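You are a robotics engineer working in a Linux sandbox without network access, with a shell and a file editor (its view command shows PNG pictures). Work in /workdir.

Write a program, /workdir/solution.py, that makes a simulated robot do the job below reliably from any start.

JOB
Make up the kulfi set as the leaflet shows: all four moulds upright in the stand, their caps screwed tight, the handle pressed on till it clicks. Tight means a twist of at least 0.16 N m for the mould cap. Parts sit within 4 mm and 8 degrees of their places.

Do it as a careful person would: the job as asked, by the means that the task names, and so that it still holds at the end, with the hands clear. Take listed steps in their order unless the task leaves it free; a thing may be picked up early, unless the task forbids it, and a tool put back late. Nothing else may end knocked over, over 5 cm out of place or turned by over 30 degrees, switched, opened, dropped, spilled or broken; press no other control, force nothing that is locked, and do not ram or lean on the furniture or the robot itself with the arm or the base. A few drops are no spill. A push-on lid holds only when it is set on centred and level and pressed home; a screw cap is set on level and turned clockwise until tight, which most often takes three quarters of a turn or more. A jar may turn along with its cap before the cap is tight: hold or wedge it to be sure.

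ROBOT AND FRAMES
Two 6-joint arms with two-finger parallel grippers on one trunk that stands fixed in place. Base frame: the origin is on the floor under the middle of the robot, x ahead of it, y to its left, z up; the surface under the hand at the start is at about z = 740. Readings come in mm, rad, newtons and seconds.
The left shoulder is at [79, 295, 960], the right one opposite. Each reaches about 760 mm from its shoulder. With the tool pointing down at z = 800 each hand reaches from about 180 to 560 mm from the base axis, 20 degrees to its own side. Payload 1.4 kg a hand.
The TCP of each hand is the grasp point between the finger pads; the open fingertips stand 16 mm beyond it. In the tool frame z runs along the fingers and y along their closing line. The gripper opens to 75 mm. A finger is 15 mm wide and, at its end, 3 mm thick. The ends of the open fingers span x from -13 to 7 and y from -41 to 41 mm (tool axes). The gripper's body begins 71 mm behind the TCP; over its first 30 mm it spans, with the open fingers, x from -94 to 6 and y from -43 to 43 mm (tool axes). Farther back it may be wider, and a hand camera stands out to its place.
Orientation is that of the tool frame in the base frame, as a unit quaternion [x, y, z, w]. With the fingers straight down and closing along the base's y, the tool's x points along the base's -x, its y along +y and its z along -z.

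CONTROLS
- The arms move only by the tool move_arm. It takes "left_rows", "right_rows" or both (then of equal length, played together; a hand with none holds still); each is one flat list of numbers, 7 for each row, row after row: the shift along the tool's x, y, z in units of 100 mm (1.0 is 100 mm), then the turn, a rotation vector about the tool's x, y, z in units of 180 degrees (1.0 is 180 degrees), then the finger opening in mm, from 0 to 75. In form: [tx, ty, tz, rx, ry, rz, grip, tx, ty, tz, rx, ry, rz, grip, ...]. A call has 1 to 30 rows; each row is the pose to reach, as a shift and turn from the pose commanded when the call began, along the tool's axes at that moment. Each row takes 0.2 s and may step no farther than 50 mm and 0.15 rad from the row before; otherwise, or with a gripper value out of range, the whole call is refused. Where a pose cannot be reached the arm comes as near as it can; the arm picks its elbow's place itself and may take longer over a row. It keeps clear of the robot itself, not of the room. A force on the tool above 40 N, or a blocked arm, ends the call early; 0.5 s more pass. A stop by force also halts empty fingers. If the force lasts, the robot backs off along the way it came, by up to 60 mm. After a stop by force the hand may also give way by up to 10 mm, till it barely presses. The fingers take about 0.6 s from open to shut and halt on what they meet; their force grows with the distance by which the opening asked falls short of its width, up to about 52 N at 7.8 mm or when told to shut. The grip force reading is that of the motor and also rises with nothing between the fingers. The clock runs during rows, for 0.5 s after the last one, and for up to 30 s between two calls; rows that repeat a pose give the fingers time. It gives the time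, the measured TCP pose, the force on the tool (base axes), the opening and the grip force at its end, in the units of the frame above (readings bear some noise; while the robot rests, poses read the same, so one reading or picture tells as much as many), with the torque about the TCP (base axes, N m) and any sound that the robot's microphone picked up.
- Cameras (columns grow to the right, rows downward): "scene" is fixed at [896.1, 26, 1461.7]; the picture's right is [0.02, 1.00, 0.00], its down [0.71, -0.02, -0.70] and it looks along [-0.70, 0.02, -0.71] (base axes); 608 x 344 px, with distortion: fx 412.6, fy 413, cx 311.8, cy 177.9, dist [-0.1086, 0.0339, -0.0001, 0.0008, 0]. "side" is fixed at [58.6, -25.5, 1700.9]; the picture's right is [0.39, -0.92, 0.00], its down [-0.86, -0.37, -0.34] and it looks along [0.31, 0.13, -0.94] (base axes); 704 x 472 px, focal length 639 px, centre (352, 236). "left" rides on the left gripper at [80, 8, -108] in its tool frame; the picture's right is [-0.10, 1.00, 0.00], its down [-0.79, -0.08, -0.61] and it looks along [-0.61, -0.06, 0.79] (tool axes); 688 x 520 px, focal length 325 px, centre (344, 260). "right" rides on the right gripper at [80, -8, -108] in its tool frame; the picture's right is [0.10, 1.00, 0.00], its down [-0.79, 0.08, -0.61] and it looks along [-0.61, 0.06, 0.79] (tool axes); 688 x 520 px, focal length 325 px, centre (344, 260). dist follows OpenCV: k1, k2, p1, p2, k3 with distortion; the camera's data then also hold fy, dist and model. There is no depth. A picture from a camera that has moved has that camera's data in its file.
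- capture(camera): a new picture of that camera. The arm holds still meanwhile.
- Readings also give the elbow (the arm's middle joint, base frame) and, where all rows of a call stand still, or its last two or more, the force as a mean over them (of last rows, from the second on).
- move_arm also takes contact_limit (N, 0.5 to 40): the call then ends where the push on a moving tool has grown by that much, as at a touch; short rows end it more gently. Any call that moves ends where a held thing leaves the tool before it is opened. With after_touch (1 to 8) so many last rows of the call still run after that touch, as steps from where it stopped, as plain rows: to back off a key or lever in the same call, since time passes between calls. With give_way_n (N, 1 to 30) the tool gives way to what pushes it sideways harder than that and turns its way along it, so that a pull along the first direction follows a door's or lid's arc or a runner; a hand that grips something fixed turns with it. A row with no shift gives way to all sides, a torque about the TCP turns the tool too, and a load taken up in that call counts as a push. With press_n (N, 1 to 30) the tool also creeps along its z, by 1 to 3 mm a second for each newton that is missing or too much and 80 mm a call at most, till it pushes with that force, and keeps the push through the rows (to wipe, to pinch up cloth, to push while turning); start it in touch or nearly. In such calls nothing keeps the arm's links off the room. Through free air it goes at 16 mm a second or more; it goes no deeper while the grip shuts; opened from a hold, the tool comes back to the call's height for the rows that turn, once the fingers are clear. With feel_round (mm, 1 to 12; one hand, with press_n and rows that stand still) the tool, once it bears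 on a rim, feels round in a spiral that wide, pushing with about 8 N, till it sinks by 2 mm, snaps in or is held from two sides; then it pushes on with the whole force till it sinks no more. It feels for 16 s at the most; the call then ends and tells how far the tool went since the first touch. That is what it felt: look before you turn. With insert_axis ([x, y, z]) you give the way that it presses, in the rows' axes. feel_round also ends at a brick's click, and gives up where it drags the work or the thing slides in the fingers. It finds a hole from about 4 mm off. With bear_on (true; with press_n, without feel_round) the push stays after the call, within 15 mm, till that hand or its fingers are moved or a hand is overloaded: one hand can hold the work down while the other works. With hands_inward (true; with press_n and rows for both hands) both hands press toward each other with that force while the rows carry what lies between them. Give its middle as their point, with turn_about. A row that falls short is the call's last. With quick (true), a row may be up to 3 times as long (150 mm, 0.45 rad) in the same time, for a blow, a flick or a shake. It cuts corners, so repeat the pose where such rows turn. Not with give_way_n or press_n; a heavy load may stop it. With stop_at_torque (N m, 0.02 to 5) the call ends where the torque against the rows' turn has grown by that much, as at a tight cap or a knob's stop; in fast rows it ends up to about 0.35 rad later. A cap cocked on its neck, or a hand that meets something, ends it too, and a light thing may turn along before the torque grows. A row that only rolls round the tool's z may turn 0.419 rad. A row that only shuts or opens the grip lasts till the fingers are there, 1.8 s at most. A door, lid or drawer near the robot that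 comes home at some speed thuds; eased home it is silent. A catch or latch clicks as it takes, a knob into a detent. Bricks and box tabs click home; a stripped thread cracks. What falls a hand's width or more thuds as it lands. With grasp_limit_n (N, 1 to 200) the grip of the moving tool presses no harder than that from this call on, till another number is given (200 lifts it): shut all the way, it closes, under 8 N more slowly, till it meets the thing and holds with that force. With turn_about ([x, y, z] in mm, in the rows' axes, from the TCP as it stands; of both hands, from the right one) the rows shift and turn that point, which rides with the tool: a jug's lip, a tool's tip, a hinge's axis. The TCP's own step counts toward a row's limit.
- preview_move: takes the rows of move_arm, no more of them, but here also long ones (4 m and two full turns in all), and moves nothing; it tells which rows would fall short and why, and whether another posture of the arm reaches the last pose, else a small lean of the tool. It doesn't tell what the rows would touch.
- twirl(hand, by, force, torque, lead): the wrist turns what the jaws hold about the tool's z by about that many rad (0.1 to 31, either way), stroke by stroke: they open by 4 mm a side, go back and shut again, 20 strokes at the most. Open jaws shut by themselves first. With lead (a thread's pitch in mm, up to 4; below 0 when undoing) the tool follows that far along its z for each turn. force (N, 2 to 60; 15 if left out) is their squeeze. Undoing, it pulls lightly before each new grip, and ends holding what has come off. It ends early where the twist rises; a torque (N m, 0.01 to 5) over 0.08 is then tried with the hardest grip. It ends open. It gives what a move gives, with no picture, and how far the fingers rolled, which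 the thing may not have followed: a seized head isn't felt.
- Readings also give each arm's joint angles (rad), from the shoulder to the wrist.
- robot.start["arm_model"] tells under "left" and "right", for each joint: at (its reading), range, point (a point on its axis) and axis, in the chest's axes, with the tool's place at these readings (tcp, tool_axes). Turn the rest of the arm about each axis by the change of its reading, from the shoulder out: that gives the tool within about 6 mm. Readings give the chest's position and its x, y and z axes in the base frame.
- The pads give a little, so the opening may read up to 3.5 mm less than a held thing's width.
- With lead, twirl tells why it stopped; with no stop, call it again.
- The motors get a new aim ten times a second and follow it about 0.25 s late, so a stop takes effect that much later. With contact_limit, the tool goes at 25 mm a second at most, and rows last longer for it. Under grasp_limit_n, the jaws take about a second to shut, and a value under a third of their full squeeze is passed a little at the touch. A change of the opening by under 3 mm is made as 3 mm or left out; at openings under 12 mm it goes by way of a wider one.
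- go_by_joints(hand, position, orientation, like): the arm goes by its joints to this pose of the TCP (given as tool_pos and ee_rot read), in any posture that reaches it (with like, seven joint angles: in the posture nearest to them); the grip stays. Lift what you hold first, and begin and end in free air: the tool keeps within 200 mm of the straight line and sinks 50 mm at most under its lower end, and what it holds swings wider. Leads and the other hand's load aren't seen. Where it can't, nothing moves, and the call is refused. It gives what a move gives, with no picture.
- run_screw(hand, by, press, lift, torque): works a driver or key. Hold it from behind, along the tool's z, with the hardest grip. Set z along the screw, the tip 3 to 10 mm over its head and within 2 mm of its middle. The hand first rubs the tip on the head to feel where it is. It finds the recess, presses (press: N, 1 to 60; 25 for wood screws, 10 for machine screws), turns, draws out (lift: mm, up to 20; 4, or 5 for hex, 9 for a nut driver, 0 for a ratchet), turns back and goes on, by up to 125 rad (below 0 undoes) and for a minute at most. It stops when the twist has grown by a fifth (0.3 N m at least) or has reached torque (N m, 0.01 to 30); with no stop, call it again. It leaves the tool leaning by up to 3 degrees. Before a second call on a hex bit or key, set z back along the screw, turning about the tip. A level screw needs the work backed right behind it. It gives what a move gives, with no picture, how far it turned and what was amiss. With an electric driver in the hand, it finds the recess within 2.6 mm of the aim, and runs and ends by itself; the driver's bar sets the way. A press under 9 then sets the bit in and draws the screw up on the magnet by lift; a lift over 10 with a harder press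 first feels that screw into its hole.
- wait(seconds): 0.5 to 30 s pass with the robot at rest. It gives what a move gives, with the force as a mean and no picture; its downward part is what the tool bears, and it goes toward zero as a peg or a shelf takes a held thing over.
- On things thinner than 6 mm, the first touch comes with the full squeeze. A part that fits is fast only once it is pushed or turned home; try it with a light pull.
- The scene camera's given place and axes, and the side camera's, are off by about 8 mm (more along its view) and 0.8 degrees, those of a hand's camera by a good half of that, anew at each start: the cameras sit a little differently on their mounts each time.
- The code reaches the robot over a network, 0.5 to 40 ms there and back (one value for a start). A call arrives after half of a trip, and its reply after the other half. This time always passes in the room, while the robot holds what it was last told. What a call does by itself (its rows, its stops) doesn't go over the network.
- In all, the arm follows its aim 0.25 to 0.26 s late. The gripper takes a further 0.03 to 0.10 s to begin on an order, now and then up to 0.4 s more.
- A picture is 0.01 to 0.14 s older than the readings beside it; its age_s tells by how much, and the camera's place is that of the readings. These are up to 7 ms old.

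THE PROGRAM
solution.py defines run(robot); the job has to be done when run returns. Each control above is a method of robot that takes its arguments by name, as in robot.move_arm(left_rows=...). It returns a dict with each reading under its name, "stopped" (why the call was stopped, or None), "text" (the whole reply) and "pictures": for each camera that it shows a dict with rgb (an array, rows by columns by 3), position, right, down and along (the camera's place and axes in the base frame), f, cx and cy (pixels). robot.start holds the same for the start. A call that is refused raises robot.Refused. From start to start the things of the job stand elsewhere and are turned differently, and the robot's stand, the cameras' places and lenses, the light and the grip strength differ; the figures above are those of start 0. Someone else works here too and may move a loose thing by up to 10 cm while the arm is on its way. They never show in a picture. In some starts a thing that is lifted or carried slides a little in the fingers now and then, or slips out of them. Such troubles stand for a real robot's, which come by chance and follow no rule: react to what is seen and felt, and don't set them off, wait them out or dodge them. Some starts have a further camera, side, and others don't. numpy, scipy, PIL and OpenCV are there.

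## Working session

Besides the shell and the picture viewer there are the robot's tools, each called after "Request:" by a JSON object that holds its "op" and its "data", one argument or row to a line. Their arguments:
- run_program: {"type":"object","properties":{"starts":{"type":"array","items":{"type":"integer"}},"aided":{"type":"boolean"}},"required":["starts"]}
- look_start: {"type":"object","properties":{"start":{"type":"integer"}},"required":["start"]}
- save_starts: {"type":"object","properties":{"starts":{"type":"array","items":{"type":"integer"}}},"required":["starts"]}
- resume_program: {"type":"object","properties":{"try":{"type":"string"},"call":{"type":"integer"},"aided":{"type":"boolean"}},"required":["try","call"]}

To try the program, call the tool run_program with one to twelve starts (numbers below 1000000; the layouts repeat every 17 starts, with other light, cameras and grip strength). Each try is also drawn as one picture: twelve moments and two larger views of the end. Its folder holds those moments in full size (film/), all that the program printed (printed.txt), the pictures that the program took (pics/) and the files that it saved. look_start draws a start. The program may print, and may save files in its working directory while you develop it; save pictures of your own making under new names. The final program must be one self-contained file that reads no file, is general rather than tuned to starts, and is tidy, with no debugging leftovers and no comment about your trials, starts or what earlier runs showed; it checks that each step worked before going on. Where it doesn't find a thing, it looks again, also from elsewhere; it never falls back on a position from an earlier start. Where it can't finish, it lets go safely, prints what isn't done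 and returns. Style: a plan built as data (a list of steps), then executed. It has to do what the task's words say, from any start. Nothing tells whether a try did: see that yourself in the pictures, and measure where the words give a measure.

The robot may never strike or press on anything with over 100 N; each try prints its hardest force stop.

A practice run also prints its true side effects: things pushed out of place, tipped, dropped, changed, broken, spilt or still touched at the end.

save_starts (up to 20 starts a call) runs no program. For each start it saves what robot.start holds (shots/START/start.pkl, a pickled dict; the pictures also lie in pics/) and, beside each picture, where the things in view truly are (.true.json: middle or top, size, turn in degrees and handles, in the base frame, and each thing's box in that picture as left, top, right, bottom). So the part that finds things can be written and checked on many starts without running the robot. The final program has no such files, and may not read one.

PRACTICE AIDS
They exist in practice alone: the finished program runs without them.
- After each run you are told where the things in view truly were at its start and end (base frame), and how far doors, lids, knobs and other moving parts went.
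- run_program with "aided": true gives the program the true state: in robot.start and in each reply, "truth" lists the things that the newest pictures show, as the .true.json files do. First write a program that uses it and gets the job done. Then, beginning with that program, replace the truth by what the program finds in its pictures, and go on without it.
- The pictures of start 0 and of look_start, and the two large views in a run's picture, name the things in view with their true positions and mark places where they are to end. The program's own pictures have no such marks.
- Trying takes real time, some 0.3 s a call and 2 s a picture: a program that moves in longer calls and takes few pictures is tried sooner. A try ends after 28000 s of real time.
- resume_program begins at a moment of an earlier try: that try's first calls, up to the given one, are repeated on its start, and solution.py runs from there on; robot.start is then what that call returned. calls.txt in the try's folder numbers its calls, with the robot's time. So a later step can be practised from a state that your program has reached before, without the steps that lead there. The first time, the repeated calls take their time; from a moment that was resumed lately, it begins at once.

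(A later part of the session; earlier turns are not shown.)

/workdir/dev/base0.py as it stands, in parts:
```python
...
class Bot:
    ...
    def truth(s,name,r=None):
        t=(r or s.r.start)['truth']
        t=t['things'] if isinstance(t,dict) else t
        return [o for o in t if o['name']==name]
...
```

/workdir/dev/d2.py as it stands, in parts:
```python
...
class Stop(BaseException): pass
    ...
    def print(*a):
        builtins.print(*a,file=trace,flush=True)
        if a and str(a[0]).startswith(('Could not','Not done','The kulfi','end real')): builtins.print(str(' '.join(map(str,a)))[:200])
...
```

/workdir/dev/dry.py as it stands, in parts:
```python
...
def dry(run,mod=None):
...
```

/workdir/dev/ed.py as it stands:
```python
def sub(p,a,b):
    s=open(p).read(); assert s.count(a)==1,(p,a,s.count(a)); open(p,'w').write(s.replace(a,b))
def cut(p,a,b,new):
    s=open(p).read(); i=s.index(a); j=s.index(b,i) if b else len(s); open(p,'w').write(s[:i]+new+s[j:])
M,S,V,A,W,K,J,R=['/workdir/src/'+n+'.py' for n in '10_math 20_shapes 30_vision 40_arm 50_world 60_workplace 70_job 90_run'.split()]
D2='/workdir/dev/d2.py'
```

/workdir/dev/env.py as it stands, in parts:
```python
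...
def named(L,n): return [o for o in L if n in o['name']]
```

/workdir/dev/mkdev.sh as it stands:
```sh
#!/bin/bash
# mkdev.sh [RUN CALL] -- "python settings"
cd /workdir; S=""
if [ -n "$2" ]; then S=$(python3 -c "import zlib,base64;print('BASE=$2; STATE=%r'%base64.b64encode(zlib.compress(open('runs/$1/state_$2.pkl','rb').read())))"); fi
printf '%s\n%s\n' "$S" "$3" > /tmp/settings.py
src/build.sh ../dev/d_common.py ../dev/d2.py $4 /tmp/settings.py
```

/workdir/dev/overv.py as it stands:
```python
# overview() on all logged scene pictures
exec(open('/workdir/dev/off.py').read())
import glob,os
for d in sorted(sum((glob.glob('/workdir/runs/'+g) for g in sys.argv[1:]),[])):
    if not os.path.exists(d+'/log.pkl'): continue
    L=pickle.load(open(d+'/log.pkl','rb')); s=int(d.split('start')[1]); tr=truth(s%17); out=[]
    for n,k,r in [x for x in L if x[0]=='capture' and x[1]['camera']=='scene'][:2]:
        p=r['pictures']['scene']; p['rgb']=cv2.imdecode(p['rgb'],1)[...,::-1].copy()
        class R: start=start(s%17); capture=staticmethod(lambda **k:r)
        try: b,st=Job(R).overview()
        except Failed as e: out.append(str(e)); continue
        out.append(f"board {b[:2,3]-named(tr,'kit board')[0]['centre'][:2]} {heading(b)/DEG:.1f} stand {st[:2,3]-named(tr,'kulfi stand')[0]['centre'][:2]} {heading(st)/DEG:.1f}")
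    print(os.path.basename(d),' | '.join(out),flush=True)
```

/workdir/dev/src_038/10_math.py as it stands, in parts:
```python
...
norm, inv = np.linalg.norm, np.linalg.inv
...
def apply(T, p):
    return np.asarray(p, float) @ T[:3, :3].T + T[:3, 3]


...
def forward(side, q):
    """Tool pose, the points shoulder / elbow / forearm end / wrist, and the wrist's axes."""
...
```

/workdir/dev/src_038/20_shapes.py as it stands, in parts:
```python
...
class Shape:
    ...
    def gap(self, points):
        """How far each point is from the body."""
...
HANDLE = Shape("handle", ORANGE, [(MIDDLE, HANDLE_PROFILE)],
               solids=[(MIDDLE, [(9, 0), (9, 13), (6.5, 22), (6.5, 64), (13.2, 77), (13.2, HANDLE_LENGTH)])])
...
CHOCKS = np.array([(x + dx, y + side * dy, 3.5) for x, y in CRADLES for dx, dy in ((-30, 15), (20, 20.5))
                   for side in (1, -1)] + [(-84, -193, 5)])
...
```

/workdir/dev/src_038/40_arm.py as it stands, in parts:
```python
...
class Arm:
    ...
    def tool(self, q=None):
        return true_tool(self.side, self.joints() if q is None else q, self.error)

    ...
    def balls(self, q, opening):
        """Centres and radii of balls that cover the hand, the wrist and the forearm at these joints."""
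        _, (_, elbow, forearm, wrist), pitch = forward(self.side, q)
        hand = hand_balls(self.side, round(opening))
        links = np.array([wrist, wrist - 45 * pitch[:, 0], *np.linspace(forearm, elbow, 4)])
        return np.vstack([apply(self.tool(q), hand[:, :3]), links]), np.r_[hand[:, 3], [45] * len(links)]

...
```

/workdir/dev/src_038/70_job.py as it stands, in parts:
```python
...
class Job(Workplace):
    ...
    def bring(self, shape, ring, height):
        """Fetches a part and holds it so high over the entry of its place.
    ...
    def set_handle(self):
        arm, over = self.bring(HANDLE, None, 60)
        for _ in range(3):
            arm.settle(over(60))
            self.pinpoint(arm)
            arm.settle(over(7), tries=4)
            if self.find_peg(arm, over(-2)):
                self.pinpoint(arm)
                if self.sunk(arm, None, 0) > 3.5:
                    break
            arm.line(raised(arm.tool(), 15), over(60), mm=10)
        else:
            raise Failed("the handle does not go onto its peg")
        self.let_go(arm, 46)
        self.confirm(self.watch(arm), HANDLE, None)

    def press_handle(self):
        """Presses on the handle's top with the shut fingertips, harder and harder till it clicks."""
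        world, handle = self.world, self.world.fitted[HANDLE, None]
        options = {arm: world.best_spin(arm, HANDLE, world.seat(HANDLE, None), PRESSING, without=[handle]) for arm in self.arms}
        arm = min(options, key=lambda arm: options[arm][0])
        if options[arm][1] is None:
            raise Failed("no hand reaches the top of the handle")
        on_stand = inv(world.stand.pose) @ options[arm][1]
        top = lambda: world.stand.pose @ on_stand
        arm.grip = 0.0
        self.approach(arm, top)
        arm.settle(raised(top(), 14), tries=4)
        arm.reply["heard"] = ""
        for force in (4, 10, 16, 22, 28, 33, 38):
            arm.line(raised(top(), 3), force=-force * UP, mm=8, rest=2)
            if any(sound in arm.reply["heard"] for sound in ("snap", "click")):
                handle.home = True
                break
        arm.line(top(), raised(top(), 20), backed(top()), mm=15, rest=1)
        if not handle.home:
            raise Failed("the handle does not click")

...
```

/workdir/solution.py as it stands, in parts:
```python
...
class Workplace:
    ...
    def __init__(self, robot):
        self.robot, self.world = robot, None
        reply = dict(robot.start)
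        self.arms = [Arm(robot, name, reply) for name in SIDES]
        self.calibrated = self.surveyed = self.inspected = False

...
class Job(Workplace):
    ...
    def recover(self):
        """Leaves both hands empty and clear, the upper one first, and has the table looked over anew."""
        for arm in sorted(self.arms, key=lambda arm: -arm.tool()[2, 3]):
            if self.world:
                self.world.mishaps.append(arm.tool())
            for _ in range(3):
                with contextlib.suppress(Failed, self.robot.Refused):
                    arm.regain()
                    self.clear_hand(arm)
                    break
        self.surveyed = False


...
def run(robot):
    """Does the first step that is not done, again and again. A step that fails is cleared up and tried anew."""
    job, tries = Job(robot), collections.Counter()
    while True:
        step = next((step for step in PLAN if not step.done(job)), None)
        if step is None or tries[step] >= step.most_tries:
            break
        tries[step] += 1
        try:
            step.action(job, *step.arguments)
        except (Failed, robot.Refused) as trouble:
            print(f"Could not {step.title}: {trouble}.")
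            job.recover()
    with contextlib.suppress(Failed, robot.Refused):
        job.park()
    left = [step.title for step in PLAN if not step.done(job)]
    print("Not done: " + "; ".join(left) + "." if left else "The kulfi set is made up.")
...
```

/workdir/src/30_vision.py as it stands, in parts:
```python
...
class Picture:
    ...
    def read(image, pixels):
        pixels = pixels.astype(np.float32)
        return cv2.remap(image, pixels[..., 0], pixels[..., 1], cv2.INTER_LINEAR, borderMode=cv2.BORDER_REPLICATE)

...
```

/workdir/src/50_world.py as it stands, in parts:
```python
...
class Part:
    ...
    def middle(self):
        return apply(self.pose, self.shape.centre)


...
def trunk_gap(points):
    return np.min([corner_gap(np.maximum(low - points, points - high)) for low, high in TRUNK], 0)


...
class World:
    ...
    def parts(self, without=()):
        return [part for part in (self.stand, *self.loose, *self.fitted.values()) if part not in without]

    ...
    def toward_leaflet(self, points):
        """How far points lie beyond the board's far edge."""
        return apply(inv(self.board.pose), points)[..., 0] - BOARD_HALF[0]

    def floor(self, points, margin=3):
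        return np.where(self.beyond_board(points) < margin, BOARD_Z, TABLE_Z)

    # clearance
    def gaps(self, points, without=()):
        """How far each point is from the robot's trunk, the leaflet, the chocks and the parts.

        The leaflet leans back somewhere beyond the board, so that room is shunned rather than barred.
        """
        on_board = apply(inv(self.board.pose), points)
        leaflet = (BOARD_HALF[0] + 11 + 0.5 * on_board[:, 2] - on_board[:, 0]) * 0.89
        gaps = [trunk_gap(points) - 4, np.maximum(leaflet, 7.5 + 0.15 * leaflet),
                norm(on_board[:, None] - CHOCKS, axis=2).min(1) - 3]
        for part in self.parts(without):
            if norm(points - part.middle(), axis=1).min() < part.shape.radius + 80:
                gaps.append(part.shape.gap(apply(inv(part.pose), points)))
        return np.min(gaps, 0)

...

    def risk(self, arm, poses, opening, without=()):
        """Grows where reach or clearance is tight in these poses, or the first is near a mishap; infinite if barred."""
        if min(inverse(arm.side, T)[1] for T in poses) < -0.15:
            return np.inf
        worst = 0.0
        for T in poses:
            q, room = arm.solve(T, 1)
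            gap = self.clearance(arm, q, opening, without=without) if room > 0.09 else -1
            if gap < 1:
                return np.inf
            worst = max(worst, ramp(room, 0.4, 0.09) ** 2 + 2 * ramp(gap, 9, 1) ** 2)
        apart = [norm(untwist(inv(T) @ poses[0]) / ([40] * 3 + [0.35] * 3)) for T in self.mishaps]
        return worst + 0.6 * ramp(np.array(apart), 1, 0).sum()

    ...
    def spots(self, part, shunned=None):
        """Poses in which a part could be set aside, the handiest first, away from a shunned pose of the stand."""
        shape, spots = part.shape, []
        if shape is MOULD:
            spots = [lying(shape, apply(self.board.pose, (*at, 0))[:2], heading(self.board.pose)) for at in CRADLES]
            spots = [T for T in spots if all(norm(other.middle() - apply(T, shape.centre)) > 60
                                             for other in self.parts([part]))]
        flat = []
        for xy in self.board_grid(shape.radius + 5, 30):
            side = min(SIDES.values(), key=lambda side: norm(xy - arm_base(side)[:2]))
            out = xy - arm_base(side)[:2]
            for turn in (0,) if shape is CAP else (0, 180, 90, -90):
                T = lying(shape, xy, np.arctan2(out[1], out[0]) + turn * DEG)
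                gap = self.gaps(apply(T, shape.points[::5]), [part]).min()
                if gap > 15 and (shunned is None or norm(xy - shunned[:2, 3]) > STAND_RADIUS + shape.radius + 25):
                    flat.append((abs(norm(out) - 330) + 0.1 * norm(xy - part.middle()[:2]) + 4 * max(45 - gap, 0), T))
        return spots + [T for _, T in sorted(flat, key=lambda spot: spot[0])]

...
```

```bash
cd /workdir && cat > /tmp/e.py <<'EOF'
exec(open('/workdir/dev/ed.py').read())
cut(W,'    def gaps(self','    def risk(','''    def gaps(self, points, radii=0.0, without=()):
        """How far each ball is from the robot's trunk, the leaflet, the chocks and the parts.

        The leaflet leans back somewhere beyond the board, so that room is shunned rather than barred.
        """
        on_board = apply(inv(self.board.pose), points)
        leaflet = (11 + 0.5 * on_board[:, 2] - self.toward_leaflet(points)) * 0.89
        leaflet = np.maximum(leaflet, 7.5 + 0.15 * leaflet) - radii
        gaps = [trunk_gap(points) - 4, norm(on_board[:, None] - CHOCKS, axis=2).min(1) - 3]
        for part in self.parts(without):
            if norm(points - part.middle(), axis=1).min() < part.shape.radius + 80:
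                gaps.append(part.shape.gap(apply(inv(part.pose), points)))
        return np.minimum(np.min(gaps, 0) - radii, np.maximum(leaflet, 1.4 + 0.02 * leaflet))

    def clearance(self, arm, q, opening, held=None, without=()):
        """The least gap round the hand, the wrist and a held part. The floor may come a little nearer."""
        T, as_read, (points, radii) = arm.tool(q), forward(arm.side, q)[0], arm.balls(q, opening)
        if held:
            skin = apply(T @ held.pose, held.shape.points[::7])
            points, radii = np.vstack([points, skin]), np.r_[radii, np.zeros(len(skin))]
        return np.min([self.gaps(points, radii, without), points[:, 2] - self.floor(points) + 5 - radii,
                       trunk_gap(apply(as_read @ inv(T), points)) - 8 - radii])

''')
sub(W,"self.gaps(apply(T, shape.points[::5]), [part])","self.gaps(apply(T, shape.points[::5]), without=[part])")
sub('/workdir/dev/dry.py',"    if mod:","    w.mishaps=[]\n    if mod:")
sub(J,'''        arm.reply["heard"] = ""
        for force in (4''','''        for force in (4''')
sub(J,'''        arm, over = self.bring(HANDLE, None, 60)
''','''        arm, over = self.bring(HANDLE, None, 60)
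        arm.reply.pop("heard", None)
''')
sub(J,'''arm.reply["heard"] for''','''arm.reply.get("heard", "") for''')
EOF
python3 /tmp/e.py; (python3 dev/dry.py 0 2 4 6 8 10 12 14 16 > /tmp/s1.txt 2>&1 & python3 dev/dry.py 1 3 5 7 9 11 13 15 > /tmp/s2.txt 2>&1; wait; sort -n /tmp/s1.txt /tmp/s2.txt)
```

```text
0: carry l 0.0; m l63 0.0; m l63 0.0; m l83 0.0 -> m l63 0.0; m l83 0.0 -> m l63 0.1; c l0 0.4; c l0 0.2; c r0 0.1; c r0 0.4; s l7 1.5; s l7 1.5; s r7 1.2; s r7 1.2; h r62 0.4; t 18
1: carry l 0.0; m l70 0.1; m l70 0.2; m l100 0.2 -> m l70 0.2; m l100 0.2 -> m l70 0.3; c r0 0.4 -> c l0 1.1; c r0 0.9; c r0 0.4; c r28 1.3 -> c r0 0.9; s l7 1.1; s l8 1.8; s r7 1.3; s r9 1.3; h l62 1.2; t 65
2: c r0 0.0 -> carry l 0.0; m l70 0.1; m l70 0.1; m l100 0.2 -> m l70 0.1; m l100 0.2 -> m l63 0.2; c l0 0.6; c r0 0.3; c r0 0.1; c r0 0.4; s l7 1.2; s l7 1.3; s r9 1.4; s r9 1.5; h r72 1.3; t 21
3: c r0 0.1 -> carry l 0.0; m l63 0.0; m l63 0.0; m l83 0.0 -> m l63 0.0; m l83 0.0 -> m l63 0.1; c l0 0.4; c l0 0.2; c r0 0.2; c r0 1.1; s l7 1.4; s l7 1.3; s r7 1.3; s r7 1.2; h r87 1.3 -> h r62 0.4; t 29
4: c l0 0.1 -> carry l 0.1; m l75 0.3; m l75 0.3; m l100 0.2 -> m l75 0.3; m l100 0.2 -> m l70 0.7; c l0 0.4; c r0 0.4; c r0 0.2; c r28 0.8 -> c r0 0.4; s l7 1.2; s l7 1.3; s r7 1.3; s r7 1.1; h l87 1.0 -> h l62 0.4; t 30
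5: carry l 0.1; m l75 0.2; m l75 0.3; m l100 0.2 -> m l75 0.3; m l100 0.2 -> m l75 0.3; c l0 0.5; c r0 0.3; c r0 0.8; c r0 1.2; s l7 1.1; s l7 1.2; s r8 1.8; s r8 2.2; h r87 0.3 -> h r72 0.4; t 14
6: c r0 0.1 -> c r0 0.1 -> carry l 0.1; m l70 0.2; m l75 1.1; m l100 0.2 -> m l70 0.2; m l100 0.2 -> m l70 0.3; c l0 0.8; c r0 0.3; c r0 0.1; c r0 0.5; s l8 1.6; s l7 1.5; s r9 1.5; s r9 1.3; h l62 0.9; t 26
7: h r87 0.9 -> carry l 0.1; m l70 0.1; m l70 0.1; m l100 0.2 -> m l70 0.1; m l100 0.2 -> m l70 0.2; c r0 0.2 -> c l0 0.4; c r0 0.4; c r0 0.1; c r50 1.3 -> c r0 0.4; s l7 1.1; s l7 1.3; s r8 1.9; s r7 1.1; h r87 1.1 -> h r62 0.4; t 46
8: c r0 0.1 -> h l87 0.9 -> carry l 0.0; m l63 0.0; m l63 0.0; m l83 0.0 -> m l63 0.0; m l83 0.0 -> m l63 0.1; c l0 0.3; c r0 0.3; c r0 0.1; c r0 0.4; s l7 1.3; s l7 1.2; s r7 1.2; s r7 1.4; h l72 0.6; t 22
9: c l0 0.1 -> carry l 0.0; m l70 0.1; m l70 0.1; m l100 0.2 -> m l70 0.1; m l100 0.2 -> m l70 0.2; c l0 0.3; c r0 0.5; c r0 0.4; c r0 1.6; s l7 1.2; s l7 1.3; s r7 1.3; s r8 1.6; h r120 2.0 -> h l62 0.4; t 31
10: c r0 0.1 -> carry l 0.1; m l63 0.0; m l63 0.0; m l83 0.0 -> m l63 0.0; m l83 0.0 -> m l63 0.1; c r15 1.2 -> c l0 0.4; c r0 0.4; c r0 0.1; c l15 1.0 -> c r0 0.4; s l9 3.4; s l7 1.3; s r7 1.2; s r7 3.3; h r105 2.7 -> h r62 0.5; t 75
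11: carry r 0.1; m l70 0.1; m l70 0.1; m l100 0.3 -> m l70 0.1; m l100 0.3 -> m l70 0.3; c l0 0.5; c r0 0.5; c r0 0.2; c r0 0.6; s l7 1.1; s l7 1.2; s r7 1.3; s r7 1.1; h r62 0.9; t 15
12: c r0 0.1 -> carry l 0.2; m l75 0.3; m l75 0.3; m l100 0.2 -> m l75 0.3; m l100 0.2 -> m l75 0.4; c r0 0.1 -> c l0 1.1; c r0 0.3; c r0 0.1; c r0 0.5; s l7 1.1; s l7 1.3; s r7 1.3; s r7 1.2; h r72 0.6; t 26
13: m l63 0.0; m l63 0.0; m l83 0.0 -> m l63 0.0; m l83 0.0 -> m l63 0.1; c l0 0.5; c r0 0.6; c r0 0.2; c r0 0.7; s l7 1.2; s l7 1.3; s r7 1.3; s r8 1.7; h r62 0.5; t 12
14: c r0 0.1 -> carry l 0.2; m l75 0.2; m l75 0.3; m l100 0.2 -> m l75 0.3; m l100 0.2 -> m l75 0.4; c r0 0.1 -> c l0 1.0; c r0 0.3; c r0 0.2; c r0 1.4; s l7 1.1; s l7 1.3; s r7 1.3; s r7 1.1; h r120 3.1 -> h r72 0.4; t 27
15: h l87 0.6 -> carry l 0.0; m l70 0.1; m l70 0.1; m l100 0.2 -> m l70 0.1; m l100 0.2 -> m l70 0.2; c l0 0.7; c r0 0.3; c r0 0.1; c r0 0.5; s l7 1.1; s l8 1.8; s r7 1.3; s r7 1.1; h l70 1.0 -> h l62 0.4; t 24
16: carry r 0.1; m l63 0.0; m l63 0.0; m l83 0.0 -> m l63 0.0; m l83 0.0 -> m l63 0.1; c r0 0.2 -> c l0 0.3; c r0 0.7; c r15 0.8 -> c r0 0.2; c r50 1.7 -> c r0 0.7; s l8 2.3; s l7 1.3; s r7 1.2; s r8 3.9; h r87 1.1 -> h r72 0.7; t 59
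```

```bash
cd /workdir && cat > /tmp/t1.py <<'EOF'
exec(open('/workdir/dev/off.py').read())
import glob,re
for d in sorted(glob.glob('/workdir/runs/03[5-8]_*')):
    if not os.path.exists(d+'/trace.txt'): continue
    t=open(d+'/trace.txt').read()
    fails=re.findall(r'^#(\d+) FAILED at (.*)\n(Could not.*)',t,re.M)
    if not fails or '57' in d: continue
    L=pickle.load(open(d+'/log.pkl','rb')); s=int(d.split('start')[1]); b=np.array(named(truth(s%17),'board')[0]['centre'])
    print(os.path.basename(d),b)
    for n,at,msg in fails[:5]:
        n=int(n); before={}; after={}
        for i,(nm,k,r) in enumerate(L,1):
            for x in r.get('truth') or []:
                if i<n-2: before[x['name'],tuple(x['centre'])]=x
                elif n<i<n+22: after[x['name'],tuple(x['centre'])]=x
        new=[(k[0],k[1],x['tilt']) for k,x in after.items() if all(norm(np.array(k[1])-q[1])>4 for q in before if q[0]==k[0])]
        print('   ',n,msg[:90],new[:3])
EOF
python3 /tmp/t1.py
```

```text
037_start41 [415.   5. 750.]
    86 Could not bring the stand within reach: the left arm stopped: stopped in row 6 (left hand) [('kulfi stand', (417.0, 6.0, 779.0), 0)]
    122 Could not find the parts: the stand is not to be seen. []
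    154 Could not find the parts: the stand is not to be seen. []
    186 Could not find the parts: the stand is not to be seen. []
    218 Could not find the parts: the stand is not to be seen. []
037_start43 [415. 105. 750.]
    106 Could not stand mould 1 upright: the mould does not go down into its cup. [('kulfi stand', (380.0, 18.0, 779.0), 0), ('kulfi mould', (355.0, 293.0, 805.0), 82), ('kulfi mould', (353.0, 294.0, 779.0), 82)]
    146 Could not stand mould 1 upright: the mould does not enter its ring. [('kulfi mould', (408.0, -23.0, 863.0), 3)]
    188 Could not stand mould 1 upright: the mould does not go down into its cup. [('kulfi stand', (366.0, 28.0, 779.0), 0)]
    242 Could not stand mould 1 upright: the mould does not enter its ring. [('kulfi mould', (428.0, -24.0, 862.0), 2)]
    283 Could not stand mould 1 upright: the mould does not enter its ring. []
037_start46 [465.   5. 750.]
    61 Could not bring the stand within reach: the cap is not where it was. [('mould cap', (388.0, 33.0, 760.0), 0)]
038_start43 [415. 105. 750.]
    63 Could not bring the stand within reach: the cap is not where it was. [('mould cap', (319.0, 8.0, 760.0), 0)]
038_start51 [365.  55. 750.]
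    162 Could not set cap 1 on: the cap is not where it was. [('mould cap', (363.0, -152.0, 760.0), 0)]
038_start53 [365.  55. 750.]
    59 Could not bring the stand within reach: the cap is not where it was. [('mould cap', (344.0, -68.0, 760.0), 0)]
    649 Could not set the handle on: the fingers came down on something. []
    672 Could not set the handle on: the fingers came down on something. []
038_start56 [465.  55. 750.]
    164 Could not stand mould 4 upright: the left arm stopped: stopped in row 4 (left hand): the h []
038_start61 [315.  55. 750.]
    150 Could not stand mould 3 upright: the left arm stopped: stopped in row 4 (left hand): the h [('kulfi mould', (284.0, 241.0, 769.0), 83)]
    306 Could not set cap 4 on: the cap is not where it was. [('mould cap', (265.0, 118.0, 760.0), 0)]
038_start62 [415. -45. 750.]
    163 Could not stand mould 4 upright: the left arm stopped: stopped in row 6 (left hand): the h [('kulfi mould', (456.0, 145.0, 769.0), 84)]
    203 Could not stand mould 4 upright: the left arm stopped: stopped in row 4 (left hand): the h [('kulfi mould', (364.0, 147.0, 768.0), 83)]
    230 Could not stand mould 4 upright: the left arm stopped: stopped in row 9 (left hand): the h [('kulfi mould', (431.0, 98.0, 800.0), 0)]
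    250 Could not stand mould 4 upright: the mould is not where it was. []
    273 Could not stand mould 4 upright: no way to take the mould as it lies. []
```

```bash
cd /workdir && cat > /tmp/e.py <<'EOF'
exec(open('/workdir/dev/ed.py').read())
sub(K,'''        self.robot, self.world = robot, None
''','''        self.robot, self.world = robot, None
        self.troubles = (Failed, robot.Refused, ValueError, ArithmeticError, cv2.error)
''')
sub(J,"contextlib.suppress(Failed, self.robot.Refused)","contextlib.suppress(*self.troubles)")
sub(R,"except (Failed, robot.Refused) as trouble","except job.troubles as trouble")
sub(R,"contextlib.suppress(Failed, robot.Refused)","contextlib.suppress(*job.troubles)")
EOF
python3 /tmp/e.py; mkdir -p dev/src_039; cp src/* dev/src_039/; dev/mkdev.sh "" "" "VERBOSE=True"; python3 -c "import ast;ast.parse(open('solution.py').read())"
```

```text
(no output)
```

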